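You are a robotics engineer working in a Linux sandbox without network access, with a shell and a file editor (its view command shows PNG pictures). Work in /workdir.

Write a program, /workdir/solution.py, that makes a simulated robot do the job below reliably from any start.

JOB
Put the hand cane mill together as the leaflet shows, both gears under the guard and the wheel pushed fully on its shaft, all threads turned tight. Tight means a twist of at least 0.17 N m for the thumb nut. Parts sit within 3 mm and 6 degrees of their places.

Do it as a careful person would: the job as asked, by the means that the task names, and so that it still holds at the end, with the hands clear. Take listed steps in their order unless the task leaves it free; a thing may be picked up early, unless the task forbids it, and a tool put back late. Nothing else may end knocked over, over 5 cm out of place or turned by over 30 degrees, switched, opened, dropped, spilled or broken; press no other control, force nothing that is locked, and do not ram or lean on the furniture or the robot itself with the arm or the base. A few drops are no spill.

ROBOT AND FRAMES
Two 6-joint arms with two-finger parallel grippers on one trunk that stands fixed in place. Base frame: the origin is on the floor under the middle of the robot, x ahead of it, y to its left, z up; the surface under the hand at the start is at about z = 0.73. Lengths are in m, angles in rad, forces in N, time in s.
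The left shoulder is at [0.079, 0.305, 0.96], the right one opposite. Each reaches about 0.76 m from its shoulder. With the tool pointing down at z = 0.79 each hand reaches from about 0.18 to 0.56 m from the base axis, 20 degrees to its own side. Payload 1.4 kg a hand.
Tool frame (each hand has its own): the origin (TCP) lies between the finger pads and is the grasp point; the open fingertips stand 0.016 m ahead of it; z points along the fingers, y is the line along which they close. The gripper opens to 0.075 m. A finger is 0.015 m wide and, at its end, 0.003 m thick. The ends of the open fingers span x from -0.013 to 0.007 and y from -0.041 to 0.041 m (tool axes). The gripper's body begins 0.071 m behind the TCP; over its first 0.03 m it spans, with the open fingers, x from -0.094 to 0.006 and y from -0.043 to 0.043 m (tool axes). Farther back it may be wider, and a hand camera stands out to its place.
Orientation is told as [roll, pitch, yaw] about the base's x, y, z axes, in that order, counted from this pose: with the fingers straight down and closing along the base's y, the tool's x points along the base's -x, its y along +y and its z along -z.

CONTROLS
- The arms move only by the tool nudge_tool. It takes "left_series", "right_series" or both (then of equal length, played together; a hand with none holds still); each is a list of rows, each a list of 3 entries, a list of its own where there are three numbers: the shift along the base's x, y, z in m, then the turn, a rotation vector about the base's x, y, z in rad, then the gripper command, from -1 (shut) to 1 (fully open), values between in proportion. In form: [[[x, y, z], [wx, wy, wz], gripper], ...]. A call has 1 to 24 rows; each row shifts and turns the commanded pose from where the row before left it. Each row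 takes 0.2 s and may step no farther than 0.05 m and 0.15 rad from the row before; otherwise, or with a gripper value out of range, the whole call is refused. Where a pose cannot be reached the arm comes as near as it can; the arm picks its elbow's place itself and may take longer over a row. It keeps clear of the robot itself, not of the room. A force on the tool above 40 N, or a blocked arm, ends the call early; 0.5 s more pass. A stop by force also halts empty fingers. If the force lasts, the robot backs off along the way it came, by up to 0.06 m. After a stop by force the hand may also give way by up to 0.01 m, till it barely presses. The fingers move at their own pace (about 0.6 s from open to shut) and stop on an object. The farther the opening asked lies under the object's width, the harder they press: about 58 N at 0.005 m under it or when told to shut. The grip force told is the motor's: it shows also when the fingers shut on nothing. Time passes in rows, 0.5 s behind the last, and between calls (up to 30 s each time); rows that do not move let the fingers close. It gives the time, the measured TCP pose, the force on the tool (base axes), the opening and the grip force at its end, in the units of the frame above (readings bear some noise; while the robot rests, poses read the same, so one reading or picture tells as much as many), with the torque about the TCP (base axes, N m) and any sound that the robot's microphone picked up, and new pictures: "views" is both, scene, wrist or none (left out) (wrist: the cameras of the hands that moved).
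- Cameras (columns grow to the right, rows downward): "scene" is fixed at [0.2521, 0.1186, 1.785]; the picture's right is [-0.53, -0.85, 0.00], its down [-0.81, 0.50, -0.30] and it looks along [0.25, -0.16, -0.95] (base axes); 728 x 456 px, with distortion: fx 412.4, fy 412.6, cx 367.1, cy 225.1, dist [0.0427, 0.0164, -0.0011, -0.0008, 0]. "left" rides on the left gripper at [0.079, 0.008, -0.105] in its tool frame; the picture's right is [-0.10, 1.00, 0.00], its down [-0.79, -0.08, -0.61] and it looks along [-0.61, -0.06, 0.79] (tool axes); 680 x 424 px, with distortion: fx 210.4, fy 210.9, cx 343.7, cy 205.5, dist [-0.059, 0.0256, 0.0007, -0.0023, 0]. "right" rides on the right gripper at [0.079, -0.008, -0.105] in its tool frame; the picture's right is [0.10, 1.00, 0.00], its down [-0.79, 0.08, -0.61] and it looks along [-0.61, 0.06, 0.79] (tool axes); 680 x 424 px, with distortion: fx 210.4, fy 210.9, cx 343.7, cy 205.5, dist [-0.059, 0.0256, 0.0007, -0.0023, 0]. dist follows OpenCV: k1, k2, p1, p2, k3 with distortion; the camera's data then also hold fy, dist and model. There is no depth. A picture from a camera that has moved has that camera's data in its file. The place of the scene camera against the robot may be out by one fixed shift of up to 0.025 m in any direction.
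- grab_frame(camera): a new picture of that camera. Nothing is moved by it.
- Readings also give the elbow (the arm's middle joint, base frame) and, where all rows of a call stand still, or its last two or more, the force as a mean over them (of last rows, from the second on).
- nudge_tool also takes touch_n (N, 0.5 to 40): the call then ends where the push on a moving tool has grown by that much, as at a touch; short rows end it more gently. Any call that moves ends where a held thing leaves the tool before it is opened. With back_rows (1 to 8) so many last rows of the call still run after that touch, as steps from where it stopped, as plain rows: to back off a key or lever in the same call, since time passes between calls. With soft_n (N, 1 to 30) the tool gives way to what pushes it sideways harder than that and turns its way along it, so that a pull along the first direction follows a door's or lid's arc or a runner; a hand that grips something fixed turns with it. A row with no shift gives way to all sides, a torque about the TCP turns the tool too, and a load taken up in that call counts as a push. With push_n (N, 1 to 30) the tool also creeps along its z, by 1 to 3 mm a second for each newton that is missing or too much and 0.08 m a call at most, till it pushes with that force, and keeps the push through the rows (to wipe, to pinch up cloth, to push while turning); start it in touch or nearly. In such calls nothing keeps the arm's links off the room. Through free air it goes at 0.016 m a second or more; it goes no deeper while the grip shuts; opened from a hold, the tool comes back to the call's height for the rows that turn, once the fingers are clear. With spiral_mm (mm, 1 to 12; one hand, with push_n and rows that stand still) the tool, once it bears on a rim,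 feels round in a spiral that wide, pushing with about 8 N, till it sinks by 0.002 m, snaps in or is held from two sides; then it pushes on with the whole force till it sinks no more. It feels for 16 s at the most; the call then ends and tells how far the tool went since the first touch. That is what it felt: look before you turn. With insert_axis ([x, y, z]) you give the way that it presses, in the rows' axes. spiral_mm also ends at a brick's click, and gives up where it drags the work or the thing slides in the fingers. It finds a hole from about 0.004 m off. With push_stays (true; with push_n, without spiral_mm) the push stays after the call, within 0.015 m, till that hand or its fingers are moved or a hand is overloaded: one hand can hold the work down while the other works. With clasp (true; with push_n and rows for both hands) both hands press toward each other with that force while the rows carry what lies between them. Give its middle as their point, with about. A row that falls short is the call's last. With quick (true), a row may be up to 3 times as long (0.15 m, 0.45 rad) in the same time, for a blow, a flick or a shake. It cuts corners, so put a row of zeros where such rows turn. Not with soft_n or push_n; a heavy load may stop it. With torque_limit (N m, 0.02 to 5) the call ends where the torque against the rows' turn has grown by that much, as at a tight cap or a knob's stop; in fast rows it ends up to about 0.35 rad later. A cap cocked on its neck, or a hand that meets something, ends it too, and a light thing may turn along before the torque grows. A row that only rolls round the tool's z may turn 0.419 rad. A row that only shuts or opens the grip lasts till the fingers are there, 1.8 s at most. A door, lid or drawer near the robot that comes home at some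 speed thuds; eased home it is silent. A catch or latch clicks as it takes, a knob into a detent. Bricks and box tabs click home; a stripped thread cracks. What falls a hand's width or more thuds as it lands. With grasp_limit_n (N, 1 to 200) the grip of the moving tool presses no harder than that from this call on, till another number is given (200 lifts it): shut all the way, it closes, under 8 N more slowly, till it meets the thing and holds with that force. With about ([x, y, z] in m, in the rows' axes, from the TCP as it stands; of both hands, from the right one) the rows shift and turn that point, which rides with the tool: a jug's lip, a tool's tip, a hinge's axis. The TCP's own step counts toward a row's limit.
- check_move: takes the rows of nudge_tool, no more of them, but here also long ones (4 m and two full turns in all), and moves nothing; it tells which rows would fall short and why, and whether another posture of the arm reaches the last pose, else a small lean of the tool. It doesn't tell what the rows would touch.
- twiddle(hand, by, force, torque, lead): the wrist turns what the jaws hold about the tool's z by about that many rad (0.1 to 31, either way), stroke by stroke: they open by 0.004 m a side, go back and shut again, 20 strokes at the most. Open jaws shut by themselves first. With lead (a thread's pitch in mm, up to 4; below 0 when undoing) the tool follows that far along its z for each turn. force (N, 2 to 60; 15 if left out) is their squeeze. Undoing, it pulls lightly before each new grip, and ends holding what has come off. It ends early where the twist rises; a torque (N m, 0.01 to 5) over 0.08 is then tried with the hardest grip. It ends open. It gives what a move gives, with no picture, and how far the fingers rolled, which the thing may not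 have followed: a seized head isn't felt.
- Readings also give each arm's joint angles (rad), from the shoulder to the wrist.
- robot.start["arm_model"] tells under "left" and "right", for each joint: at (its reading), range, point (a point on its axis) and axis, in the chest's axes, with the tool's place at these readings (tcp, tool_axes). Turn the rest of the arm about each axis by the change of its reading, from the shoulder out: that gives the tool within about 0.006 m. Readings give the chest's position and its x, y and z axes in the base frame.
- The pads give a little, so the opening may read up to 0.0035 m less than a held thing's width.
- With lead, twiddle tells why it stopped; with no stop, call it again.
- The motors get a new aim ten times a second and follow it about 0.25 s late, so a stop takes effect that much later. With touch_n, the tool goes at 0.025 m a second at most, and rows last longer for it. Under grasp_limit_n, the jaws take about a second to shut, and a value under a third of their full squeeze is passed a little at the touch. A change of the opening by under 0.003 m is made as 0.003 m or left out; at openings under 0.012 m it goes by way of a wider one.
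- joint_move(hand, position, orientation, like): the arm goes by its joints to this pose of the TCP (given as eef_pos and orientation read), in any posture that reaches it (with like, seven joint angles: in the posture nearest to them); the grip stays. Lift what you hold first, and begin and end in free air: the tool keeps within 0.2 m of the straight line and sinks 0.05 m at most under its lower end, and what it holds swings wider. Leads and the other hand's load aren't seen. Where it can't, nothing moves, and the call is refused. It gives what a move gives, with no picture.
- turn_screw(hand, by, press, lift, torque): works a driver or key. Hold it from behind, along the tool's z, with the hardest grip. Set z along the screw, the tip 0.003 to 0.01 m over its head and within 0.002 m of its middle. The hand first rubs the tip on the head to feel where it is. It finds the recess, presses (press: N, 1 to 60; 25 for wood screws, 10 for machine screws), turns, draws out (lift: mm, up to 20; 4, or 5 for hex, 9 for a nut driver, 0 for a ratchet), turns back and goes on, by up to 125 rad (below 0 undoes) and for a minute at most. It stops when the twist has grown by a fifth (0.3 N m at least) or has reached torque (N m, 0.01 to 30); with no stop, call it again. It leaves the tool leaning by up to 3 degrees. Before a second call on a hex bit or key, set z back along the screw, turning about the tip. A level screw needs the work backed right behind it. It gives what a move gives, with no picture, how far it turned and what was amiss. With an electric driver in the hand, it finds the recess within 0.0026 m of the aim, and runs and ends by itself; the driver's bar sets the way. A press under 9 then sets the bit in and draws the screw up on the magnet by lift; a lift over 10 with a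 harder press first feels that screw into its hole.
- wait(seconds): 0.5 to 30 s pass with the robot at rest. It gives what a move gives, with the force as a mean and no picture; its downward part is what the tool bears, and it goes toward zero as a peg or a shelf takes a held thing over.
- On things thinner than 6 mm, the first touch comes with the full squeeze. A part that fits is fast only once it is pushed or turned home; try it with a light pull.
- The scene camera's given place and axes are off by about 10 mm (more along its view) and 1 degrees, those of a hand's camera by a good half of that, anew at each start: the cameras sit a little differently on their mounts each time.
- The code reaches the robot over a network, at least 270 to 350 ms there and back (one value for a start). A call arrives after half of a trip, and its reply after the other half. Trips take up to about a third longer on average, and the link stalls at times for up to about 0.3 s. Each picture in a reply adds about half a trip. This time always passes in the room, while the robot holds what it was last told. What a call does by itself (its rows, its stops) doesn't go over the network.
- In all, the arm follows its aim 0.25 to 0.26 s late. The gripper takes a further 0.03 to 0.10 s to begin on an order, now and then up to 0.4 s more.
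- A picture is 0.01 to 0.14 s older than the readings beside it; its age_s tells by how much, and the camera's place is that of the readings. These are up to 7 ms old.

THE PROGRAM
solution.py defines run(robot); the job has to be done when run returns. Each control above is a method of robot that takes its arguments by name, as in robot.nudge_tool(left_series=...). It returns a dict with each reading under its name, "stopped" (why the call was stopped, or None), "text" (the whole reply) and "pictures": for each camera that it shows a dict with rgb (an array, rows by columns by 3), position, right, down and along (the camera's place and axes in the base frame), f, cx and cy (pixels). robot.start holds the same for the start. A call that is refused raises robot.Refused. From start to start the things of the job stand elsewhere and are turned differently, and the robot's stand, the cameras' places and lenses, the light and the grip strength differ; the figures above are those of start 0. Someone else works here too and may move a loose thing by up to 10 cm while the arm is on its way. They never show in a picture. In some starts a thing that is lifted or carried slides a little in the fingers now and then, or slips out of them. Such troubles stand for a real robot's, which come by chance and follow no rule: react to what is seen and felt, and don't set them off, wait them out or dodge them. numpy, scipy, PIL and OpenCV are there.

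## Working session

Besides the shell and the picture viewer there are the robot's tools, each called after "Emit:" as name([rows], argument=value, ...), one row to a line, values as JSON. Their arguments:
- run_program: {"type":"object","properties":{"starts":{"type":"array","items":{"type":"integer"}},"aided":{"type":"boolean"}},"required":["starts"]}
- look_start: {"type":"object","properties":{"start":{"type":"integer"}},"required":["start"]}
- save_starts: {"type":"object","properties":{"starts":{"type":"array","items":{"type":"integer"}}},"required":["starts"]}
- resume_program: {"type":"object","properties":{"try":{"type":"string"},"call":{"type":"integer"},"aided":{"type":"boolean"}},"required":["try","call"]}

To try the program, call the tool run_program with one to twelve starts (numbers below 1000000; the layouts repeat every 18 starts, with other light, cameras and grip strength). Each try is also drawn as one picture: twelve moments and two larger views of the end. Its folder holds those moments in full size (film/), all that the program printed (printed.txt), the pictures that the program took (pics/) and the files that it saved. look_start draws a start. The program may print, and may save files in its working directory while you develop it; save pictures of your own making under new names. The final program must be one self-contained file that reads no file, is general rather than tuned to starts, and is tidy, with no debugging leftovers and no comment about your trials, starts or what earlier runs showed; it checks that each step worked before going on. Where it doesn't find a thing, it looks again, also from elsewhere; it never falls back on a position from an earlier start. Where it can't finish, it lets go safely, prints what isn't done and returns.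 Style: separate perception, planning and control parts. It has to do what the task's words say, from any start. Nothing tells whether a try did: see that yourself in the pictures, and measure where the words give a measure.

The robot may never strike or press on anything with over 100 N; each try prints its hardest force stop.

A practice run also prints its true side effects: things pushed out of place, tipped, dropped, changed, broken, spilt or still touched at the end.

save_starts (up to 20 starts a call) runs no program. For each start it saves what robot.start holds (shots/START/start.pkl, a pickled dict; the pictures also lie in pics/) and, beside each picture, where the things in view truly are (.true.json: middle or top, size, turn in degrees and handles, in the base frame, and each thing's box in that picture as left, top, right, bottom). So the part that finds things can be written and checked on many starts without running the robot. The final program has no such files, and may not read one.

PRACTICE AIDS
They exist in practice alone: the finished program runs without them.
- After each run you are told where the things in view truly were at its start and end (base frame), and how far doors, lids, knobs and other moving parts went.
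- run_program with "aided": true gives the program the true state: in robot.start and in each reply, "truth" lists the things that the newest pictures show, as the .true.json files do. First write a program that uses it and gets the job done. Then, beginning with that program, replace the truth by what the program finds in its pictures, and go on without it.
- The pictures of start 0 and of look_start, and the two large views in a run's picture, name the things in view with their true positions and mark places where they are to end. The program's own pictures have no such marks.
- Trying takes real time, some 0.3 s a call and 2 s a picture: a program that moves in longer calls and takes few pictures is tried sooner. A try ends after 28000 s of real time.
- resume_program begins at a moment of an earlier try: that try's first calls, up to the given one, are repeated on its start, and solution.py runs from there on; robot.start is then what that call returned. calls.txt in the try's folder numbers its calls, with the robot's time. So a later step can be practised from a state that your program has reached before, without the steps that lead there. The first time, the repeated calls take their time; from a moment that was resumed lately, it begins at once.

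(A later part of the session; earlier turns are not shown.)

```bash
cd /workdir && cat src/b_models.py
```

```text
# ======================================================================================
# Models of the kit, of the robot and of the job (millimetres)
# ======================================================================================
NONE, BLUE, BRASS, RED, YELLOW, BLACK, STEEL, WOOD, WHITE = range(9)
TRAY_FLOOR = 6 * MM
HALF_TURNS = {name: turns(axis, np.pi) for name, axis in zip('xyz', (X, Y, Z))}


def frame_shape():
    """The rollers lie along x, the wheel goes at +x, the guard at -x and the chute at -y."""
    base = np.vstack([box(-100 + i, 100 - i, -85 + i, 85 - i, 4.7 + j, 15.9 - j)
                      for i, j in ((0, 2), (0.15, 1.23), (0.59, 0.59), (1.23, 0.15), (2, 0))])
    side = [block(45.2, 61.1, 15.5, 33.1, 15.9, 137.2, 1.4, 4.4), block(45.2, 61.1, -33.1, -15.5, 15.9, 137.2, 1.4, 4.4),
            box(45.2, 61.1, -15.5, 15.5, 15.9, 42.1), box(-30.3, 30.3, 53.2, 56.2, 15.9, 20)]
    side += [np.array([[x, k * y, z] for x in (49.1, 57.2) for y, z in ((33.1, 15.9), (60, 15.9), (33.1, 85.2))])
             for k in (1, -1)]
    rest = [box(-12.1, 12.1, -83.2, -59, 15.9, 34), block(-83.7, -64, -27.4, 27.4, 15.9, 29.4, 1.9, 6),
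            box(-94.4, -90.9, -31, 31, 15.9, 26)]
    studs = [lathe([(3, 137.2), (3, 159)], at=(k * 53.1, k * 24, 0), sides=16) for k in (1, -1)]
    return Shape(painted(BLUE, [base] + side + [turned(v, np.pi) for v in side] + rest) + painted(STEEL, studs),
                 [box(-5.3, 5.3, -76.4, -65.8, 15.9, 34)])


def bearing_shape(height, grooves):
    h = height / 2
    solids = [box(-8.44, 8.44, -14.85, 14.85, -h, h), box(8.44, 11.28, -19.87, 19.87, -h, h),
              box(-11.28, -8.44, -19.87, 19.87, -h, h)]
    groove = lathe([(7.57, -11.28), (7.57, 11.28)], axis=0, at=(0, 0, h), arc=(np.pi, 2 * np.pi))
    return Shape(painted(BRASS, solids), [groove, turned(groove, np.pi, X)][:grooves])


def roller_shape(long):
    steel = [lathe([(22.7, -40), (22.7, 40)], axis=0, sides=32), lathe([(6.95, -68.5), (6.95, -40)], axis=0),
             lathe([(6.95, 40), (6.95, 68)], axis=0)]
    if long:
        steel.append(lathe([(7, 68), (7, 92), (5, 95)], axis=0, sides=6))
    return Shape(painted(STEEL, steel) + [(lathe([(24.5, -77.7), (24.5, -68.5)], axis=0, sides=32), BLACK)])


def plate_shape():
    return Shape(painted(BLUE, [box(-63.1, 63.1, -33, 33, 0, 7.8), box(-23.3, 23.3, -5.45, 5.45, 7.8, 22.2)]),
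                 [lathe([(3.7, 0), (3.7, 7.8)], at=(k * 53.1, k * 24, 0), sides=16) for k in (1, -1)])


def nut_shape():
    return Shape(painted(RED, [lathe([(7.9, 0), (7.9, 11)]), lathe([(12.35, 11), (12.35, 26.3)])]),
                 [lathe([(3.1, 0), (3.1, 26.3)], sides=16)])


def guard_shape():
    walls = [box(-11, -8, -31, 31, 0, 129), box(-8, 11, -31, -28, 0, 129), box(-8, 11, 28, 31, 0, 129),
             box(-8, 11, -28, 28, 126, 129)]
    return Shape(painted(YELLOW, walls) + [(lathe([(5.8, 129), (5.8, 143.6)], at=(-2.4, 0, 0)), BLACK)])


def chute_shape():
    return Shape(painted(STEEL, [box(-5, 5, -5, 5, 0, 60.5), box(-17.6, 17.6, -22, 40, 60.5, 62.7),
                                 box(-17.6, -15.6, -22, 40, 62.7, 78), box(15.6, 17.6, -22, 40, 62.7, 78)]))


def wheel_shape():
    a = np.arange(16) * np.pi / 8
    section = np.c_[56.2 + 5.85 * np.cos(a), 0 * a, 5.85 + 5.85 * np.sin(a)]
    rim = [turned(np.vstack([section, turned(section, 10 * DEG)]), i * 10 * DEG) for i in range(36)]
    spokes = [turned(lathe([(4, 10.5), (4, 56.2)], axis=0, at=(0, 0, 5.85), sides=16), i * 60 * DEG) for i in range(6)]
    handle = lathe([(7.7, 10.3), (9, 51.7), (6, 58.1)], at=(52.1, 0, 0))
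    return Shape(painted(RED, rim + spokes + [lathe([(12.5, 0), (12.5, 24)])]) + [(handle, WOOD)],
                 [lathe([(7.1, 0), (7.1, 24)], sides=6)])


def tray_shape(roller_x, stands):
    wood, cuts = [], []
    for x in (roller_x - 53.1, roller_x + 53.1):
        wood += [box(x - 4.8, x + 4.8, -49, -21, 6, 29), box(x - 4.8, x + 4.8, -49, -43, 29, 37.7),
                 box(x - 4.8, x + 4.8, -27, -21, 29, 37.7)]
    if stands:
        wood += [box(85.5, 110.5, -52.7, -27.7, 6, 21.7), box(66.8, 82.5, 68.6, 123.4, 6, 17.8),
                 box(54, 56.7, 64.2, 127.8, 6, 15.8)]
        cuts = [box(92.5, 103.5, -45.7, -34.7, 6, 21.7)]
    return Shape(painted(WHITE, basin(150, 165.1, 11.2, 4, 6, 13.1)) + painted(WOOD, wood), cuts, step=2.5)


Grip = namedtuple('Grip', 'centre axis width cost')


def grips(xs, ys, zs, axis, width, cost=0.0):
    """Places where the fingers can close along axis, on a grid of centres."""
    return [Grip(np.array(c, float) * MM, axis, width * MM, cost) for c in itertools.product(xs, ys, zs)]


def round_grips(centres, spin, width, cost=0.0):
    """Places where the fingers can close on a round body from any side."""
    across = X if spin[0] == 0 else Y
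    return [Grip(np.array(c, float) * MM, turns(spin, a) @ across, width * MM, cost)
            for c in centres for a in np.arange(0, 180, 15) * DEG]


class Kind:
    """What is known of one kind of thing: its shape, mass, grips, symmetries and the sides it can lie on."""

    def __init__(self, name, shape, mass=0.0, grips=(), twins=(), spin=None, beds=(), odd_beds=()):
        self.name, self.shape, self.mass, self.grips, self.spin = name, shape, mass, grips, spin
        self.twins = pose(R=np.array([np.eye(3)] + [HALF_TURNS[axis] for axis in twins]))
        if spin is not None:
            self.twins = pose(R=turns(spin, np.arange(24) * 15 * DEG))
        self.beds = [self._lying_on(down) for down in beds]
        self.every_bed = self.beds + [self._lying_on(down) for down in odd_beds]
        self.paint = shape.paints[0]

    def _lying_on(self, down):
        """The pose on the plane z = 0, with the middle over the origin, on the face that looks most nearly down."""
        faces = ConvexHull(self.shape.vertices).equations
        face = faces[np.argmax(faces[:, :3] @ np.asarray(down, float))]
        R = aligning(face[:3], -Z)
        return pose(np.r_[-(R @ self.shape.middle)[:2], -face[3]], R)


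def bearing_kind(name, height, grooves, twins, beds):
    levels = np.linspace(5 - height / 2, height / 2 - 5, 3 if height < 30 else 5)
    places = (grips([0], [0], levels, X, 22.6) + grips([0], [-9, 9], levels, X, 22.6, 0.3)
              + grips([0], [0], levels, Y, 39.7, 1.5) + grips([0], [-11, 11], [0], Z, height, 1.0))
    return Kind(name, bearing_shape(height, grooves), height * 0.005, places, twins, beds=beds)


def roller_kind(name, long):
    places = round_grips([(0, 0, 0), (-7, 0, 0)], X, 45) + round_grips([(7, 0, 0), (-14, 0, 0)], X, 45, 0.5)
    return Kind(name, roller_shape(long), 0.5, places, spin=X, odd_beds=[(0.02, 0, -1)])


FRAME = Kind('frame', frame_shape(), 2.0, odd_beds=[-Z], grips=(
    grips([-53.1, 53.1], [-24.3, 24.3], [112], X, 16) + grips([-53.1, 53.1], [-24.3, 24.3], [112], Y, 17.6)))
HALF = bearing_kind('half bearing', 23.6, 1, 'z', [-Z, Z, X, Y])
DOUBLE = bearing_kind('double bearing', 45.7, 2, 'xyz', [-Z, X, Y])
SHORT = roller_kind('short roller', False)
LONG = roller_kind('long roller', True)
PAN = Kind('juice pan', Shape(painted(STEEL, basin(42.7, 49.8, 7.4, 1.3, 1.5, 19.6))), 0.1, twins='z', beds=[-Z, Z],
           grips=grips([-42, 42], [-32, -16, 0, 16, 32], [12, 15], X, 1.3) + grips([0], [-49.1, 49.1], [12, 15], Y, 1.3))
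PLATE = Kind('top plate', plate_shape(), 0.2, twins='z', beds=[-Z], odd_beds=[(0, 0.46, 0.89)], grips=(
    grips([-8, 0, 8], [0], [17, 19.5], Y, 10.9) + grips([-20, 0, 20], [0], [6], Y, 66, 1.0)))
NUT = Kind('thumb nut', nut_shape(), 0.01, spin=Z, beds=[-Z, Z], odd_beds=[(1, 0, -0.4)], grips=(
    round_grips([(0, 0, 18)], Z, 24.7) + grips([0], [0], [13], Z, 26.3, 1.0)))
GUARD = Kind('gear guard', guard_shape(), 0.1, beds=[-Z, -X, X, Y, -Y], grips=(
    round_grips([(-2.4, 0, 137.5), (-2.4, 0, 140)], Z, 11.6) + grips([0], [0], [70, 100, 120], Y, 62, 0.3)
    + grips([0], [-26, 26], [70, 100, 122], X, 22, 0.6)))
CHUTE = Kind('feed chute', chute_shape(), 0.05, beds=[(0, 1, -0.58), (0, -1, -0.28), (1, 0, -0.21), (-1, 0, -0.21)],
             odd_beds=[Z, X, -X], grips=(
    grips([0], [-12, 0, 12, 26], [69], X, 35.2) + grips([0], [0], [32, 44], X, 10, 0.7)
    + grips([0], [0], [32, 44], Y, 10, 0.7) + grips([-14, 14], [-12, 9, 30], [69.2], Z, 17.5, 0.7)
    + grips([-12, 12], [9], [66], Y, 62, 1.2)))
WHEEL = Kind('hand wheel', wheel_shape(), 0.25, beds=[-Z], odd_beds=[(-0.4, 0, 0.9)], grips=(
    round_grips([(0, 0, 18), (0, 0, 20.5)], Z, 25) + round_grips([(52.1, 0, 45)], Z, 17.6, 2.5)))
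LEFT_TRAY = Kind('left tray', tray_shape(-40.2, True), odd_beds=[-Z])
RIGHT_TRAY = Kind('right tray', tray_shape(-15, False), odd_beds=[-Z])

# The trays' compartments: where the parts are looked for first.
KIT = {LEFT_TRAY: [(HALF, mm_pose(100, -113.5, 17.9)), (DOUBLE, mm_pose(35, -113.5, 28.9)),
                   (HALF, mm_pose(-30, -113.5, 17.9, HALF_TURNS['x'])), (NUT, mm_pose(-95, -113.5, 6)),
                   (SHORT, mm_pose(-40.2, -35, 36.3)), (PAN, mm_pose(-65, 80, 6)), (GUARD, mm_pose(71, 96, 6)),
                   (CHUTE, mm_pose(98, -40.2, 6))],
       RIGHT_TRAY: [(HALF, mm_pose(-100, -113.5, 17.9)), (DOUBLE, mm_pose(-35, -113.5, 28.9)),
                    (HALF, mm_pose(30, -113.5, 17.9, HALF_TURNS['x'])), (NUT, mm_pose(94.5, -113.5, 6)),
                    (LONG, mm_pose(-15, -35, 36.3, turns(X, 22 * DEG))),
                    (PLATE, mm_pose(84, 80, 6, turns(Z, 90 * DEG))), (WHEEL, mm_pose(-58, 85, 6, turns(Z, 150 * DEG)))]}

# The hand, in the tool's frame. A finger is given by its sections: z, front x, back x, inner y, outer y.
FINGER_SECTIONS = [(8.6, 9.2, -1.9, -1.2, 1.3), (-16.1, 8.6, -24.8, -0.6, 6.0), (-39.1, 8.9, -43.5, 0, 16.0),
                   (-52.4, 8.6, -66.4, 0, 21.3), (-58.1, 9.1, -88.5, 0, 22.5), (-64.8, 9.1, -88.5, 0, 22.5)]
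PAD = np.array([0, 0, 6]) * MM
FULL_OPENING = 0.075


def finger_shape(side, sections):
    rings = [box(back, front, side * inner, side * outer, z, z)[::2] for z, front, back, inner, outer in sections]
    return Shape(painted(BLACK, [np.vstack(pair) for pair in zip(rings, rings[1:])]))


FINGERS = [finger_shape(side, FINGER_SECTIONS) for side in (1, -1)]
FINGER_BLADES = [finger_shape(side, FINGER_SECTIONS[:4]) for side in (1, -1)]
FINGER_HULLS = [finger_shape(side, [(13, 7, -3, 0, 3), (8.6, 9.2, -8, 0, 3.3)]
                             + [(z, f, b, 0, o) for z, f, b, _, o in FINGER_SECTIONS[1:]]) for side in (1, -1)]
PALM = Shape(painted(BLACK, [box(-93, 6, -43, 43, -90, -71), box(-90, 9, -30, 30, -71, -59),
                             box(-92, -72, -20, 20, -112, -90), lathe([(29, -90), (29, -195)], at=(-44, 0, 0), sides=16)]))
CAMERA_STALK = Shape(painted(BLACK, [box(-16, 80, -12, 12, -138, -120), box(66, 106, -26, 26, -138, -96)]))
ARM_LINKS = [Shape(painted(WHITE, [lathe([(50, -45), (50, 310)], sides=8)])),
             Shape(painted(WHITE, [lathe([(62, -45), (62, 60), (42, 250)], sides=8)])),
             Shape(painted(BLACK, [lathe([(37, -42), (37, 42)], axis=1, sides=8), box(-90, -20, -33, 33, 0, 108)]))]
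ROBOT_BEAM = Shape(painted(BLACK, [box(0, 160, -560, 560, 790, 895)]))


def hand_solids(tool, opening, fingers=FINGERS):
    return [(shape, tool @ pose(Y * side * opening / 2)) for shape, side in zip(fingers, (1, -1))] + [(PALM, tool)]


# The leaflet: each part's seat in the frame. A part comes in by way of lead, meets the seat's mouth depth before it is
# home, and is let go at one of the offsets in release (the first is best), as the fingers do not fit everywhere.
Seat = namedtuple('Seat', 'kind pose lead depth release', defaults=[[(0, 0, 0)]])
UP_SIDE_DOWN = HALF_TURNS['x']
SLIDES = [(0, 0, 0), (0, 0, 6), (0, 0, 12), (0, 0, 18)]
LEAFLET = [Seat(PAN, mm_pose(0, 0, 15.9), [(0, 105, 24), (0, 92, 9), (0, 45, 8)], 0, [(0, 22, 5), (0, 34, 5)]),
           Seat(HALF, mm_pose(53.1, 0, 53.9), [(0, 0, 112)], 95.1, SLIDES),
           Seat(HALF, mm_pose(-53.1, 0, 53.9), [(0, 0, 112)], 95.1, SLIDES),
           Seat(SHORT, mm_pose(0, 0, 65.5), [(0, 0, 105)], 22, [(0, 0, 0), (0, 0, 4), (0, 0, 8)]),
           Seat(DOUBLE, mm_pose(53.1, 0, 88.8), [(0, 0, 88)], 71.2, SLIDES[:2]),
           Seat(DOUBLE, mm_pose(-53.1, 0, 88.8), [(0, 0, 88)], 71.2, SLIDES[:2]),
           Seat(LONG, mm_pose(0, 0, 111.5), [(0, 0, 60)], 22),
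           Seat(HALF, mm_pose(53.1, 0, 123.7, UP_SIDE_DOWN), [(0, 0, 42)], 25.3, [(0, 0, 12), (0, 0, 15)]),
           Seat(HALF, mm_pose(-53.1, 0, 123.7, UP_SIDE_DOWN), [(0, 0, 42)], 25.3, [(0, 0, 12), (0, 0, 15)]),
           Seat(PLATE, mm_pose(0, 0, 137.2), [(0, 0, 38)], 21.8),
           Seat(NUT, mm_pose(53.1, 24, 145), [(0, 0, 30)], 14),
           Seat(NUT, mm_pose(-53.1, -24, 145), [(0, 0, 30)], 14),
           Seat(CHUTE, mm_pose(0, -71.1, 15.9), [(0, -22, 32), (0, 0, 24)], 18.1),
           Seat(GUARD, mm_pose(-77.8, 0, 15.9), [(-34, 0, 22), (0, 0, 19)], 13.5),
           Seat(WHEEL, mm_pose(68, 0, 111.5, turns(Y, 90 * DEG)), [(42, 0, 0)], 27)]
```

```bash
cd /workdir && cat src/c_vision.py src/d_chain.py
```

```text
# ======================================================================================
# Perception: pictures, and the fitting of models to their edges
# ======================================================================================
RANDOM = np.random.default_rng(0)


class Picture:
    """A picture with its lens, its colour gradients and each paint's likelihood for every pixel."""

    def __init__(self, data, balance=(1, 1, 1)):
        self.focal = np.array([data['f'], data['fy']], np.float32)
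        self.centre = np.array([data['cx'], data['cy']], np.float32)
        self.dist = [float(k) for k in data['dist']]
        self.rgb = np.asarray(data['rgb'])
        self.height, self.width = self.rgb.shape[:2]
        self.field = 1.02 * np.hypot(self.width, self.height) / 2 / self.focal[0]
        image = cv2.GaussianBlur(self.rgb.astype(np.float32) / 255, (0, 0), 0.6)
        self.slope_x = cv2.Scharr(image, -1, 1, 0, scale=1 / 32)
        self.slope_y = cv2.Scharr(image, -1, 0, 1, scale=1 / 32)
        self.level = cv2.blur(image.max(2), (5, 5)) + 0.15
        self.paints = self._paint_likelihoods(image * np.float32(balance))

    @staticmethod
    def _paint_likelihoods(image):
        hue, saturation, value = cv2.split(cv2.cvtColor(image, cv2.COLOR_RGB2HSV))

        def tone(middle, full, none, grey, strong):
            return ramp(abs((hue - middle + 180) % 360 - 180), none, full) * ramp(saturation, grey, strong)

        lit = ramp(value, 0.04, 0.10)
        return {BLUE: tone(212, 15, 30, 0.12, 0.28) * lit,
                BRASS: tone(32, 9, 15, 0.48, 0.62) * lit,
                RED: tone(356, 12, 22, 0.35, 0.5) * lit,
                YELLOW: tone(52, 7, 13, 0.4, 0.58) * lit,
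                BLACK: ramp(value, 0.42, 0.25) * ramp(saturation * value, 0.12, 0.06)}

    @cached_property
    def grain(self):
        """Each pixel's edge as a vector at twice its normal's angle, of length 1 for a clear edge."""
        gx, gy = self.slope_x, self.slope_y
        field = np.dstack([(gx * gx - gy * gy).sum(2), 2 * (gx * gy).sum(2)]) / self.level[..., None] ** 2
        return cv2.GaussianBlur(field / (norm(field)[..., None] + 0.045 ** 2), (0, 0), 0.8)

    def project(self, points):
        """Pixels of points in the camera's frame."""
        depth = np.maximum(points[..., 2], 1e-3)
        x, y = points[..., 0] / depth, points[..., 1] / depth
        k1, k2, p1, p2, k3 = self.dist
        r2 = np.minimum(x * x + y * y, 9)
        gain = 1 + r2 * (k1 + r2 * (k2 + r2 * k3)) + 2 * (p1 * y + p2 * x)
        return np.stack([x * gain + p2 * r2, y * gain + p1 * r2], axis=-1) * self.focal + self.centre

    def rays(self, pixels):
        """Unit rays in the camera's frame."""
        K = np.array([[self.focal[0], 0, self.centre[0]], [0, self.focal[1], self.centre[1]], [0, 0, 1]])
        xy = cv2.undistortPoints(np.asarray(pixels, float).reshape(-1, 1, 2), K, np.array(self.dist))[:, 0]
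        return unit(np.c_[xy, np.ones(len(xy))])

    def shows(self, points, border=3):
        pixels = self.project(points)
        return ((points[..., 2] > 0.02) & (np.hypot(points[..., 0], points[..., 1]) < self.field * points[..., 2])
                & (pixels > border).all(-1) & (pixels < [self.width - 1 - border, self.height - 1 - border]).all(-1))

    @staticmethod
    def sample(image, pixels):
        """The image at pixels of the shape (rows, columns, 2)."""
        return cv2.remap(image, np.ascontiguousarray(pixels, np.float32), None, cv2.INTER_LINEAR)


def first_hits(solids, rays, shrink=0.0):
    """Distance and paint of what each camera ray meets; solids lists (shape, pose in the camera's frame)."""
    reach, paint = np.full(len(rays), np.inf), np.zeros(len(rays), int)
    for shape, T in solids:
        r, p = shape.cast(-T[:3, :3].T @ T[:3, 3], rays @ T[:3, :3], shrink)
        paint, reach = np.where(r < reach, p, paint), np.minimum(r, reach)
    return reach, paint


class Outline:
    """The visible edge points of a model that sits at local in a root, with the picture's edges near each."""

    def __init__(self, picture, shape, root, local, solids, spacing=3.0, most=400):
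        self.picture, edges, T = picture, shape.edges, root @ local
        middle = apply(T, shape.middle)
        self.solids = [(s, P) for s, P in solids if self._overlap(middle, shape.radius, apply(P, s.middle), s.radius)]
        points = apply(T, edges.points)
        facing = np.einsum('nkd,nd->nk', edges.normals, points @ T[:3, :3])
        index = np.flatnonzero(picture.shows(points) & (~edges.smooth | (facing[:, 0] * facing[:, 1] < 0)))
        points = points[index]
        tangent = picture.project(points + edges.along[index] @ T[:3, :3].T * 1e-4) - picture.project(points)
        length = norm(tangent) * shape.step / 1e-4
        spacing = max(spacing, length.sum() / (2 * most))
        keep = np.diff(np.floor(np.cumsum(np.minimum(length, spacing)) / spacing + 1e-6), prepend=0) > 0
        keep[keep] = first_hits(self.solids, unit(points[keep]), 0.25 * MM)[0] > norm(points[keep]) - 0.3 * MM
        points, index = points[keep], index[keep]
        self.count, self.own = len(index), edges.paints[index]
        self.normal = unit(tangent[keep]) @ np.array([[0, 1.0], [-1.0, 0]])
        moved = picture.project(points[:, None] + np.vstack([np.zeros(3), root[:3, :3].T * 1e-5]))
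        self.pixels = moved[:, 0]
        slope = ((moved[:, 1:] - moved[:, :1]) * self.normal[:, None]).sum(2) / 1e-5
        self.gradient = np.c_[slope, np.cross(apply(local, edges.points[index]), slope)]
        self.noise = np.hypot(0.45, 0.15 * MM * norm(slope))

    @staticmethod
    def _overlap(a, ra, b, rb):
        cones = np.arcsin(np.minimum([ra / norm(a), rb / norm(b)], 1))
        return cones.max() > 1.5 or np.arccos(np.clip(unit(a) @ unit(b), -1, 1)) < cones.sum() + 0.02

    def search(self, window, rim_only=False):
        """Looks along each point's normal for edges that have the right paints on their two sides."""
        picture, normal, self.window = self.picture, self.normal, window
        offsets = np.arange(-window - 3, window + 4, dtype=float)
        line = self.pixels[:, None] + offsets[:, None] * normal[:, None]
        gx, gy = picture.sample(picture.slope_x, line), picture.sample(picture.slope_y, line)
        nx, ny = normal[:, None, :1], normal[:, None, 1:]
        across, lengthwise = norm(gx * nx + gy * ny), norm(gx * ny - gy * nx)
        strength = np.maximum(across - 1.2 * lengthwise, 0) / (picture.sample(picture.level, line) + 1e-6)
        before, here, after = across[:, 2:-4], across[:, 3:-3], across[:, 4:-2]
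        strength = strength[:, 3:-3] ** 2
        weight = strength / (strength + 0.035 ** 2) * ((here > before) & (here >= after))
        beside = picture.rays(np.vstack([self.pixels - 1.5 * normal, self.pixels + 1.5 * normal]))
        sides = first_hits(self.solids, beside)[1].reshape(2, -1) == self.own
        self.rim = sides[0] != sides[1]
        for paint in set(self.own) & set(picture.paints):
            rows = self.own == paint
            likely = picture.sample(picture.paints[paint], line[rows])
            for side, seen in zip(sides, (likely[:, 1:-5], likely[:, 5:-1])):
                weight[rows] *= np.where(side[rows, None], 0.15 + 0.85 * seen, 1 - 0.8 * seen)
        if rim_only:
            weight *= self.rim[:, None]
        place = offsets[3:-3] + np.clip(0.5 * (after - before) / (2 * here - before - after + 1e-9), -0.5, 0.5)
        best = np.argsort(-weight, axis=1)[:, :min(8, 2 + window // 2)]
        self.found, self.weight = np.take_along_axis(place, best, 1), np.take_along_axis(weight, best, 1)


class Matches:
    """The outlines of one rigid group in some pictures, taken together."""

    def __init__(self, outlines, spread, rim_only):
        self.outlines = outlines
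        self.gradient, self.noise = self._all('gradient'), self._all('noise')
        self.blur = np.sqrt((self.gradient @ spread * self.gradient).sum(1).mean())
        self.window = int(np.clip(3 * self.blur + 2, 4, 48))
        for outline in outlines:
            outline.search(self.window, rim_only)
        self.found, self.weight, self.rim = self._all('found'), self._all('weight'), self._all('rim')

    def _all(self, name):
        return np.concatenate([getattr(outline, name) for outline in self.outlines])

    def match(self, step, sigma):
        """For each point, how far the picture's edge lies beyond it after the step, and the confidence in that."""
        gap = self.found - (self.gradient @ step)[:, None]
        share = self.weight * np.exp(-0.5 * (gap / sigma) ** 2)
        total = share.sum(1)
        return (share * gap).sum(1) / (total + 1e-9), total / (total + 0.15)

    def best_step(self, covariance, tries=480):
        """The step, drawn from a Gaussian, that lays the outlines best on the pictures' edges."""
        root = square_root(covariance)
        some = slice(None, None, len(self.found) // 350 + 1)
        gradient, span = (self.gradient[some] @ root).astype(np.float32), 4 * self.window
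        grid = np.arange(span + 1, dtype=np.float32) / 2 - self.window
        gaps = (self.found[some, :, None].astype(np.float32) - grid) ** 2
        rows = np.arange(len(gradient)) * (span + 1)
        mean, spread = np.zeros(6), np.eye(6) * 1.3
        for _ in range(9):
            sigma = np.float32(max(0.9, 0.35 * np.sqrt(((gradient @ spread) ** 2).sum(1).mean())))
            table = np.log1p((self.weight[some, :, None] * np.exp(gaps / (-2 * sigma ** 2))).max(1) / 0.2)
            table[:, [0, -1]] = 0
            steps = mean + RANDOM.standard_normal((tries, 6)) @ spread.T
            steps[0] = mean
            at = np.clip(2 * steps.astype(np.float32) @ gradient.T + span / 2 + 0.5, 0, span).astype(int)
            score = table.ravel()[at + rows].sum(1) - 1.0 * (steps ** 2).sum(1)
            elite = steps[np.argsort(-score)[:tries // 20]]
            mean = elite.mean(0)
            spread = np.linalg.cholesky(0.85 * np.cov(elite.T) + 0.1 * spread @ spread.T)
            if sigma <= 0.91:
                break
        return root @ mean


View = namedtuple('View', 'picture camera solids')
Fit = namedtuple('Fit', 'pose information pull score count')
NO_FIT = Fit(None, None, None, 0.0, 0)


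def in_camera(view, skip=()):
    """The view's solids in its camera's frame, without those that belong to the owners in skip."""
    return [(shape, inv(view.camera) @ T) for owner, shape, T in view.solids if owner not in skip]


def fit(views, members, T, covariance, skip=(), rim_only=False):
    """Fits a rigid group of (shape, local pose), thought to be at T give or take the covariance, to the views.

    The result holds the best pose, the normal equations of the pictures' evidence on a step from there, and the share
    of the group's edge points that the pictures bear out.
    """
    others, now, spread = [in_camera(view, skip) for view in views], T, covariance
    for rounds_left in (3, 2, 1, 0):
        outlines = []
        for view, solids in zip(views, others):
            root = inv(view.camera) @ now
            solids = solids + [(shape, root @ local) for shape, local in members]
            outlines += [Outline(view.picture, shape, root, local, solids) for shape, local in members]
        outlines = [outline for outline in outlines if outline.count > 3]
        if sum(outline.count for outline in outlines) < 12:
            return NO_FIT
        matches = Matches(outlines, spread, rim_only)
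        if matches.blur < 1.0 or not rounds_left:
            break
        now = stepped(now, matches.best_step(spread))
        spread = spread * max(0.2, 0.7 / matches.blur) ** 2
    start, step, G = step_between(T, now), np.zeros(6), matches.gradient
    for sigma in (1.6, 1.3, 1.1, 1.0, 0.9, 0.8, 0.8):
        gap, confidence = matches.match(step, sigma)
        weight = confidence / matches.noise ** 2 * min(1.0, 40 * len(views) / (confidence.sum() + 1e-9))
        information = G.T @ (G * weight[:, None])
        pull = G.T @ (weight * gap) + information @ (start + step)
        step = covariance @ np.linalg.solve(np.eye(6) + information @ covariance, pull) - start
    counts = np.where(matches.rim, 1.0, 0.0 if rim_only else 0.6)
    score = counts @ matches.match(step, 0.8)[1] / (counts.sum() + 1e-9)
    return Fit(stepped(now, step), information, pull - information @ (start + step), score, len(counts))


# ======================================================================================
# Kinematics
# ======================================================================================
class Chain:
    """One arm: a turning base, three pitch joints, and a wrist that swings sideways and rolls."""
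    JOINTS = [0, 1, 3, 4, 5, 6]

    def __init__(self, model, chest):
        self.mirrored = model['axis'][0][2] > 0
        at, points = self.posture(model['at']), np.array(model['point'])[self.JOINTS]
        self.low, self.high = np.sort([self.posture(limits) for limits in np.transpose(model['range'])], axis=0)
        self.base = chest @ pose(np.r_[points[0, :2], points[1, 2]])
        self.shoulder = norm(points[1, :2] - points[0, :2])
        self.upper, self.fore = norm(points[2] - points[1]), norm(points[3] - points[2])
        outward = turns(Z, -at[0]) @ X
        forearm = points[3] - points[2]
        self.kink = at[1] + at[2] - np.arctan2(forearm @ outward, forearm[2])
        pitch = at[1:4].sum()
        down = outward * np.sin(pitch) + Z * np.cos(pitch)
        self.drop = (points[4] - points[3]) @ down
        self.tcp = np.array(model['tool_axes']) @ (model['tcp'] - points[3] - self.drop * down)
        self.low[2] = self.kink + 10 * DEG

    def posture(self, readings):
        """The joint angles, counted alike for both arms."""
        q = np.array(readings)[self.JOINTS]
        return q * [-1, 1, 1, 1, -1, -1] + [0, 0, 0, 0, np.pi, 0] if self.mirrored else q

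    def links(self, q):
        """Poses of the upper arm, the forearm, the wrist and the tool; q may be an array of postures."""
        q = np.moveaxis(q, -1, 0)
        T = self.base @ pose(R=turns(Z, -q[0])) @ pose(X * self.shoulder, turns(Y, q[1]))
        fore = T @ pose(Z * self.upper, turns(Y, q[2] - self.kink))
        wrist = fore @ pose(Z * self.fore, turns(Y, q[3] + self.kink))
        tool = wrist @ pose(Z * self.drop, turns(X, np.pi / 2 - q[4]) @ turns(Z, -q[5])) @ pose(self.tcp)
        return T, fore, wrist, tool

    def tool(self, q):
        return self.links(q)[3]

    def solve(self, T):
        """The joint angles for tool poses; NaN where the arm is too short."""
        T = inv(self.base) @ T
        wrist = T[..., :3, 3] - T[..., :3, :3] @ self.tcp
        azimuth = np.arctan2(wrist[..., 1], wrist[..., 0])
        R = turns(Z, -azimuth) @ T[..., :3, :3]
        pitch = np.arctan2(R[..., 0, 2], R[..., 2, 2]) % (2 * np.pi)
        out = norm(wrist[..., :2]) - self.shoulder - self.drop * np.sin(pitch)
        up = wrist[..., 2] - self.drop * np.cos(pitch)
        cosine = (out ** 2 + up ** 2 - self.upper ** 2 - self.fore ** 2) / (2 * self.upper * self.fore)
        bend = np.arccos(np.where(abs(cosine) <= 1, cosine, np.nan))
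        lift = np.arctan2(out, up) - np.arctan2(self.fore * np.sin(bend), self.upper + self.fore * np.cos(bend))
        return np.stack([-azimuth, lift, bend + self.kink, pitch - lift - bend - self.kink,
                         np.pi / 2 + np.arcsin(np.clip(R[..., 1, 2], -1, 1)),
                         np.arctan2(-R[..., 1, 0], R[..., 1, 1])], axis=-1)

    def room(self, q):
        """How far each joint is from its nearer limit."""
        return np.nan_to_num(np.minimum(q - self.low, self.high - q), nan=-1)

    def strain(self, q):
        """A cost that grows toward the joints' limits, the stretched elbow and the wrist's singular posture."""
        room = self.room(q) - np.array([0, 0, 10, 0, 8, 0]) * DEG
        return np.where(room.min(-1) > 4 * DEG, (ramp(room, 26 * DEG, 4 * DEG) ** 2).sum(-1), np.inf)

    def jacobian(self, q):
        """The tool's step, in its own axes, for a turn of each joint."""
        T = self.tool(q + np.vstack([np.zeros(6), 1e-5 * np.eye(6)]))
        return np.array([step_between(T[0], t) for t in T[1:]]).T / 1e-5

    def gravity(self, q, load):
        """The torque of the arm's own weight, and of a load at the tool, about each joint."""
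        upper, fore, wrist, tool = self.links(q + np.vstack([np.zeros(6), 1e-5 * np.eye(6)]))
        masses = [(1.5, upper, Z * self.upper / 2), (1.0, fore, Z * self.fore / 2), (0.45, wrist, (-0.04, 0, 0.074)),
                  (0.4, tool, -self.tcp), (0.6, tool, (-0.035, 0, -0.09)), (load, tool, (0, 0, 0))]
        energy = sum(9.81 * mass * (T[:, 2, :3] @ np.asarray(at, float) + T[:, 2, 3]) for mass, T, at in masses)
        return (energy[0] - energy[1:]) / 1e-5
```

```bash
cd /workdir && cat src/e_estimate.py src/f_world.py
```

```text
# ======================================================================================
# Perception: one joint estimate of the arms' errors, the cameras' places and the things' poses
# ======================================================================================
class Estimate:
    """An extended Kalman filter whose state is the errors of a tree of nodes."""

    def __init__(self):
        self.nodes, self.covariance = [], np.zeros((0, 0))

    def add(self, node, covariance):
        size = len(self.covariance)
        self.covariance = np.pad(self.covariance, (0, len(covariance)))
        self.covariance[size:, size:] = covariance
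        self.nodes.append(node)
        return slice(size, size + len(covariance))

    def relation(self, a, b):
        """The pose of node b in node a (None is the base), and the gradient of its step by the state."""
        if a is None:
            return b.pose, b.gradient()
        T = inv(a.pose) @ b.pose
        return T, b.gradient() - carried(T) @ a.gradient()

    def doubt(self, a, b):
        H = self.relation(a, b)[1]
        return H @ self.covariance @ H.T

    def correct(self, a, b, information, pull, floor):
        """Takes in normal equations on the step of b in a, trusting them no further than the covariance floor."""
        H = self.relation(a, b)[1]
        cross = self.covariance @ H.T
        gain = cross @ np.linalg.inv(np.eye(6) + information @ (H @ cross + floor))
        change = gain @ pull
        self.covariance -= gain @ information @ cross.T
        self.covariance = (self.covariance + self.covariance.T) / 2
        for node in self.nodes:
            node.absorb(change[node.rows])

    def fade(self, rows, keep, covariance):
        """Keeps a share of what is known of some rows, and adds fresh doubt."""
        self.covariance[rows] *= np.reshape(keep, (-1, 1))
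        self.covariance[:, rows] *= keep
        self.covariance[rows, rows] += covariance


class Node:
    """Something that is fixed at an uncertain pose in its parent."""

    def __init__(self, estimate, parent, local, covariance):
        self.estimate, self.parent, self.local = estimate, parent, local
        self.rows = estimate.add(self, covariance)

    @property
    def pose(self):
        return self.local if self.parent is None else self.parent.pose @ self.local

    def gradient(self):
        size = len(self.estimate.covariance)
        J = np.zeros((6, size)) if self.parent is None else carried(self.local) @ self.parent.gradient()
        J[:, self.rows] += np.eye(6)
        return J

    def absorb(self, step):
        self.local = stepped(self.local, step)

    def loosen(self, covariance):
        self.estimate.fade(self.rows, 1.0, covariance)

    def reset(self, parent, local, covariance):
        self.parent, self.local = parent, local
        self.estimate.fade(self.rows, 0.0, covariance)

    def move_to(self, parent):
        """Hands the node to another parent without moving it."""
        self.local, H = self.estimate.relation(parent, self)
        self.parent, P = parent, self.estimate.covariance
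        P[self.rows] = H @ P
        P[:, self.rows] = P @ H.T


class Tool:
    """A hand's true pose. Each joint is off its reading by an offset, its give, its lash and a passing wobble."""
    DEVIATIONS = np.array([[0.5, 0.5, 0.6, 1.8, 1.8, 1.8], [0.05, 0.04, 0.06, 0.35, 0.35, 0.35],
                           [0.1, 0.2, 0.2, 0.3, 0.3, 0.3], [0.09, 0.07, 0.09, 0.2, 0.2, 0.25]]) * DEG

    def __init__(self, estimate, chain):
        self.estimate, self.chain = estimate, chain
        self.errors = np.zeros((4, 6))
        self.rows = estimate.add(self, np.diag(self.DEVIATIONS.ravel() ** 2))
        self.q, self.load, self.opening = None, 0.0, FULL_OPENING

    def follow(self, q, opening):
        """Takes in the joints' readings after a move."""
        if self.q is not None:
            keep = np.exp(-norm(q - self.q) / 0.7)
            self.errors[3] *= keep
            wobble = slice(self.rows.stop - 6, self.rows.stop)
            self.estimate.fade(wobble, keep, np.diag(self.DEVIATIONS[3] ** 2 * (1 - keep ** 2)))
        self.q, self.opening, self.factors = q, opening, self._factors(q)
        self.absorb(np.zeros(24))

    def _factors(self, q):
        torque = self.chain.gravity(q, self.load)
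        return np.array([np.ones(6), torque, np.tanh(torque / 0.05), np.ones(6)])

    def absorb(self, change):
        self.errors = self.errors + change.reshape(4, 6)
        self.posture = self.q + (self.errors * self.factors).sum(0)
        self.pose = self.chain.tool(self.posture)

    def gradient(self):
        J = np.zeros((6, len(self.estimate.covariance)))
        J[:, self.rows] = np.tile(self.chain.jacobian(self.posture), 4) * self.factors.ravel()
        return J

    def reading_for(self, posture):
        """What the joints read when the arm truly is in this posture."""
        errors = self.errors * self._factors(posture)
        return posture - errors[:3].sum(0) - errors[3] * np.exp(-norm(posture - self.posture) / 0.7)

    def solids(self, fingers=FINGERS):
        return (hand_solids(self.pose, self.opening, fingers) + [(CAMERA_STALK, self.pose)]
                + list(zip(ARM_LINKS, self.chain.links(self.posture))))


class Body(Node):
    """A thing of the job. It is lost while its pose is unknown."""

    def __init__(self, estimate, kind):
        super().__init__(estimate, None, SAME, np.zeros((6, 6)))
        self.kind, self.lost, self.seat = kind, True, None


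# ======================================================================================
# Perception: searching the pictures for things
# ======================================================================================
COLOURS = (BLUE, BRASS, RED, YELLOW)


def some_of(rows, count):
    return rows[np.linspace(0, len(rows) - 1, min(count, len(rows))).astype(int)]


def paint_marks(members, count):
    """About count points (x, y, z, paint) inside the coloured solids of a group, as many for each member."""
    marks = [np.c_[apply(T, shape.marks[:, :3]), shape.marks[:, 3]][np.isin(shape.marks[:, 3], COLOURS)]
             for shape, T in members]
    return np.vstack([some_of(m, count // max(sum(len(m) > 0 for m in marks), 1)) for m in marks])


class Clues:
    """The paints and edges in a view that the known things do not account for."""

    def __init__(self, view, skip, middle):
        self.picture, self.to_camera = picture, to_camera = view.picture, inv(view.camera)
        self.scale = picture.focal[0] / norm(apply(to_camera, middle))
        free = np.ones((picture.height, picture.width), np.float32)
        for shape, T in in_camera(view, skip):
            for corners in shape.corners[1 if shape.paints[0] == WHITE and len(shape.corners) > 1 else 0:]:
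                points = apply(T, corners)
                if points[:, 2].min() > 0.005:
                    cv2.fillConvexPoly(free, cv2.convexHull(picture.project(points).round().astype(np.int32)), 0)
        self.free = free = cv2.erode(free, np.ones((3, 3)))
        blur = max(2 * MM * self.scale, 0.5)
        grain = cv2.GaussianBlur(picture.grain * free[..., None], (0, 0), blur) * np.hypot(1, blur)
        self.grain = grain / np.maximum(norm(grain), 1)[..., None]
        self.paints = {paint: cv2.GaussianBlur(picture.paints[paint] * free, (0, 0), blur) for paint in COLOURS}

    def _at(self, image, points):
        pixels = self.picture.project(points)
        return np.concatenate([self.picture.sample(image, pixels[i:i + 30000]) for i in range(0, len(pixels), 30000)])

    def interest(self, kind, points):
        """How much of the kind's paint, or else how many edges, there are around each point."""
        image = self.paints[kind.paint] if kind.paint in COLOURS else norm(self.grain) ** 2
        image = cv2.GaussianBlur(image, (0, 0), 0.35 * kind.shape.radius * self.scale)
        return self._at(image, apply(self.to_camera, points)[:, None])[:, 0]

    def paint_score(self, marks, poses):
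        poses = (self.to_camera @ poses).astype(np.float32)
        return sum(self._at(self.paints[paint], apply(poses, marks[marks[:, 3] == paint, :3].astype(np.float32))).sum(1)
                   for paint in set(marks[:, 3])) / max(len(marks), 1)

    def edge_score(self, shape, poses, count):
        poses, edges = (self.to_camera @ poses).astype(np.float32), shape.edges
        index = np.r_[some_of(np.flatnonzero(~edges.smooth), count),
                      some_of(np.flatnonzero(edges.smooth), int(count * edges.smooth.sum() / (~edges.smooth).sum()))]
        points, along, normals = (v[index].astype(np.float32) for v in edges[:3])
        eye = inv(poses)[:, :3, 3].astype(np.float32)
        front = [eye @ n.T > (n * points).sum(1) for n in (normals[:, 0], normals[:, 1])]
        weight = np.where(front[0] != front[1], 1, 0.5 * (front[0] & ~edges.smooth[index]))
        ends = [apply(poses, points + k * along) for k in (0, 1e-3)]
        u, v = np.moveaxis(ends[1][..., :2] / ends[1][..., 2:] - ends[0][..., :2] / ends[0][..., 2:], -1, 0)
        grain = self._at(self.grain, ends[0])
        agree = (grain[..., 0] * (v * v - u * u) - grain[..., 1] * 2 * u * v) / (u * u + v * v + 1e-12)
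        return (weight * agree).sum(1) / weight.sum(1)


def resting_turns(kind, beds):
    """The poses, about its middle, in which a thing can rest, leaving out those that look alike."""
    step = min(15 * DEG, 0.011 / kind.shape.radius)
    found = []
    for bed in beds:
        alike = (abs((bed @ kind.twins)[:, 2, :3] - bed[2, :3]).max(1) < 0.01).sum()
        found += [flat_pose(0, 0, 0, yaw) @ bed for yaw in np.arange(0, 2 * np.pi / alike - 1e-3, step)]
    return np.array(found)


def apart(kind, A, B):
    """The largest distance between like points of a thing in the poses A (an array) and B."""
    corners = kind.shape.middle + np.vstack([np.diag(kind.shape.high - kind.shape.low), np.zeros(3)]) / 2
    return norm(apply(A[:, None] @ kind.twins, corners) - apply(B, corners)).max(-1).min(-1)


def find(kind, views, places, skip, beds, contents=(), most_places=1200, tries=10):
    """The fits, best first, of a thing with its contents that rests at one of the places (points on a support)."""
    clues = [Clues(view, skip, places.mean(0)) for view in views]
    if len(places) > most_places:
        lifted = places + Z * min(kind.shape.high - kind.shape.low) / 2
        places = places[np.argsort(-sum(clue.interest(kind, lifted) for clue in clues))[:most_places]]
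    members = [(kind.shape, SAME)] + [(k.shape, T) for k, T in contents]
    poses = shifted(resting_turns(kind, beds)[None], places[:, None]).reshape(-1, 4, 4)
    for mark_count, edge_count, keep in ((14, 0 if len(paint_marks(members, 14)) else 16, 30000), (28, 30, 2500),
                                         (60, 150, 400)):
        sample = paint_marks(members, mark_count)
        score = np.concatenate([sum(clue.paint_score(sample, batch)
                                    + (clue.edge_score(kind.shape, batch, edge_count) if edge_count else 0)
                                    for clue in clues) for batch in np.array_split(poses, len(poses) // 4000 + 1)])
        poses = poses[np.argsort(-score)[:keep]]
    fits = []
    while len(poses) and len(fits) < tries:
        T = poses[0]
        poses = poses[apart(kind, poses, T) > max(0.3 * kind.shape.radius, 0.008)]
        turn = min(6, 0.3 / kind.shape.radius)
        doubt = scatter((3, 3, 7), (turn / 2, turn / 2, turn), T[:3, :3])
        fits.append(fit(views, members, T, doubt, skip))
    return sorted((f for f in fits if f.count), key=lambda f: -merit(f))


def merit(found):
    return (found.score - 0.25) * found.count ** 0.5


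# ======================================================================================
# Perception: what is known of the room
# ======================================================================================
SIDES = ('left', 'right')
CREDIBLE = 0.44


def read_pose(reply, side):
    roll, pitch, yaw = reply[side + '_orientation']
    return pose(reply[side + '_eef_pos'], turns(Z, yaw) @ turns(Y, pitch) @ turns(X, roll) @ TOOL_DOWN)


def given_pose(data):
    return pose(data['position'], orthonormal(np.c_[data['right'], data['down'], data['along']]))


def ground(xs, ys, spacing):
    return np.array(list(itertools.product(np.arange(*xs, spacing), np.arange(*ys, spacing), [TABLE])))


class World:
    """The arms, the cameras and the things of the job, kept up to date from readings and pictures."""

    def __init__(self, start):
        self.estimate = estimate = Estimate()
        chest = pose(start['chest position'], orthonormal(np.transpose(start['chest axes'])))
        self.tools = {side: Tool(estimate, Chain(start['arm_model'][side], chest)) for side in SIDES}
        self.follow(start)
        given = {name: given_pose(data) for name, data in start['pictures'].items()}
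        self.cameras = {side: Node(estimate, self.tools[side], inv(read_pose(start, side)) @ given[side],
                                   scatter((3.5, 3.5, 5.5), 0.35)) for side in SIDES}
        self.cameras['scene'] = Node(estimate, None, given['scene'], scatter((14, 14, 20), 0.9))
        self.frame = Body(estimate, FRAME)
        self.trays = [Body(estimate, kind) for kind in KIT]
        self.kit = {tray: [(Body(estimate, kind), T) for kind, T in KIT[tray.kind]] for tray in self.trays}
        self.parts = [body for tray in self.trays for body, _ in self.kit[tray]]
        self.bodies = [self.frame] + self.trays + self.parts
        self.finger_looks = dict.fromkeys(SIDES, 0)

    def follow(self, reply):
        for side, tool in self.tools.items():
            coarse = tool.chain.posture(reply[side + '_joint angles'])
            fine = tool.chain.solve(read_pose(reply, side))
            tool.follow(fine if abs(fine - coarse).max() < 0.03 else coarse, reply[side + '_grip_width'])

    def known(self):
        return [body for body in self.bodies if not body.lost]

    def view(self, name, picture):
        solids = [(body, body.kind.shape, body.pose) for body in self.known()]
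        solids += [(tool, shape, T) for tool in self.tools.values() for shape, T in tool.solids()
                   if shape is not CAMERA_STALK or tool is not self.cameras[name].parent]
        return View(picture, self.cameras[name].pose, solids)

    def _correct(self, camera, node, found, floor):
        pull = found.pull + found.information @ step_between(node.pose, found.pose)
        self.estimate.correct(camera, node, found.information, pull, floor)

    def take_in(self, name, body, found, slack=0.0):
        """Corrects the estimate by a fit. Blur makes things look smaller or larger, so its depth counts for less."""
        camera, shape = self.cameras[name], body.kind.shape
        ray = apply(inv(body.pose), camera.pose[:3, 3]) - shape.middle
        depth = np.r_[unit(ray), 0, 0, 0] * ray.dot(ray) / shape.radius * (0.0010 if name == 'scene' else 0.0014)
        floor = scatter(0.12 + 0.8 * norm(ray) + 2 * slack, 0.08 + 0.5 * slack) + np.outer(depth, depth)
        self._correct(camera, body, found, floor)

    def find_layout(self, name, picture):
        """Looks for whichever of the frame and the trays are not known yet."""
        reaches = [((0.25, 0.75), (-0.5, 0.5), 0.005), ((0.38, 0.72), (0, 0.7), 0.008), ((0.38, 0.72), (-0.7, 0), 0.008)]
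        for body, region in zip([self.frame] + self.trays, reaches):
            if body.lost:
                view, kind, contents = self.view(name, picture), body.kind, KIT.get(body.kind, ())
                fits = find(kind, [view], ground(*region), (), kind.every_bed, contents, 5000 if contents else 900, 4)
                if fits and fits[0].score > CREDIBLE:
                    T = fits[0].pose
                    body.reset(None, flat_pose(*T[:2, 3], TABLE, heading(T)), scatter((40, 40, 0.3), (0.05, 0.05, 5)))
                    self.take_in(name, body, fits[0], 1.0)
                    body.lost = False
                    for part, local in self.kit.get(body, ()):
                        part.reset(body, local, scatter((1.2, 1.2, 0.3), (0.4, 0.4, 1.5), local[:3, :3]))
                        part.lost = False

    def _fit_fingers(self, name, picture):
        """Finds how the camera sits on its hand from the outline of the fingers."""
        tool, camera = self.tools[name], self.cameras[name]
        found = fit([self.view(name, picture)], hand_solids(SAME, tool.opening, FINGER_BLADES)[:2], tool.pose,
                    self.estimate.doubt(camera, tool) + scatter(0.5, 0.1), [tool], rim_only=True)
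        if found.score > 0.55:
            self._correct(camera, tool, found, scatter(1.2, 0.4))
            self.finger_looks[name] += 1

    def _blur(self, name, picture, body):
        """How many pixels the body may lie from where it is expected."""
        T = inv(self.cameras[name].pose) @ body.pose
        middle = carried(pose(body.kind.shape.middle))[:3]
        doubt = middle @ self.estimate.doubt(self.cameras[name], body) @ middle.T
        return np.sqrt(np.trace(doubt) / 2) * picture.focal[0] / norm(apply(T, body.kind.shape.middle))

    def _orient(self, name, picture, bodies):
        """Finds roughly where the camera is from the paints and then the edges of the bodies, as one rigid group."""
        anchor, view = bodies[0], self.view(name, picture)
        members = [(body.kind.shape, inv(anchor.pose) @ body.pose) for body in bodies]
        doubt = self.estimate.doubt(self.cameras[name], anchor)
        draws = 1.3 * RANDOM.standard_normal((12000, 6))
        steps = draws @ square_root(doubt).T
        poses = anchor.pose @ pose(steps[:, :3], Rotation.from_rotvec(steps[:, 3:]).as_matrix())
        score = Clues(view, self.bodies, anchor.pose[:3, 3]).paint_score(paint_marks(members, 120), poses)
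        for k in np.argsort(0.002 * (draws ** 2).sum(1) - score)[[0, 3, 10]]:
            found = fit([view], members, poses[k], 0.15 * doubt + scatter(2, 0.3), bodies)
            if found.score > CREDIBLE:
                return self.take_in(name, anchor, found, 0.7)

    def measure(self, name, picture, body, widen=0.0):
        """Fits one body, and takes the fit in if the picture bears it out."""
        doubt = self.estimate.doubt(self.cameras[name], body) * 1.5 + scatter(0.3, 0.15) + widen
        found = fit([self.view(name, picture)], [(body.kind.shape, SAME)], body.pose, doubt, [body])
        if found.score > CREDIBLE and found.count >= 25:
            body.loosen(widen + np.zeros((6, 6)))
            self.take_in(name, body, found)
        return found

    def look(self, name, picture, bodies=None):
        """Brings the estimate in line with a picture; gives the fits of the bodies (all, if left out) that it shows."""
        camera = self.cameras[name]
        if name in SIDES and self.finger_looks[name] < 5 and not any(b.parent is camera.parent for b in self.bodies):
            self._fit_fingers(name, picture)

        def size(body):
            points = apply(inv(camera.pose) @ body.pose, body.kind.shape.marks[:, :3])
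            return picture.shows(points).mean() * body.kind.shape.radius / norm(points).mean()

        shown = sorted((body for body in self.known() if size(body) > 0.02), key=size, reverse=True)
        at_rest = [body for body in shown if body.parent not in self.tools.values()]
        if len(at_rest) > 2 and min(self._blur(name, picture, body) for body in at_rest) > 4:
            self._orient(name, picture, at_rest[:12])
        return {body: self.measure(name, picture, body) for body in shown
                if (bodies is None or body in bodies) and self._blur(name, picture, body) < 9}
```

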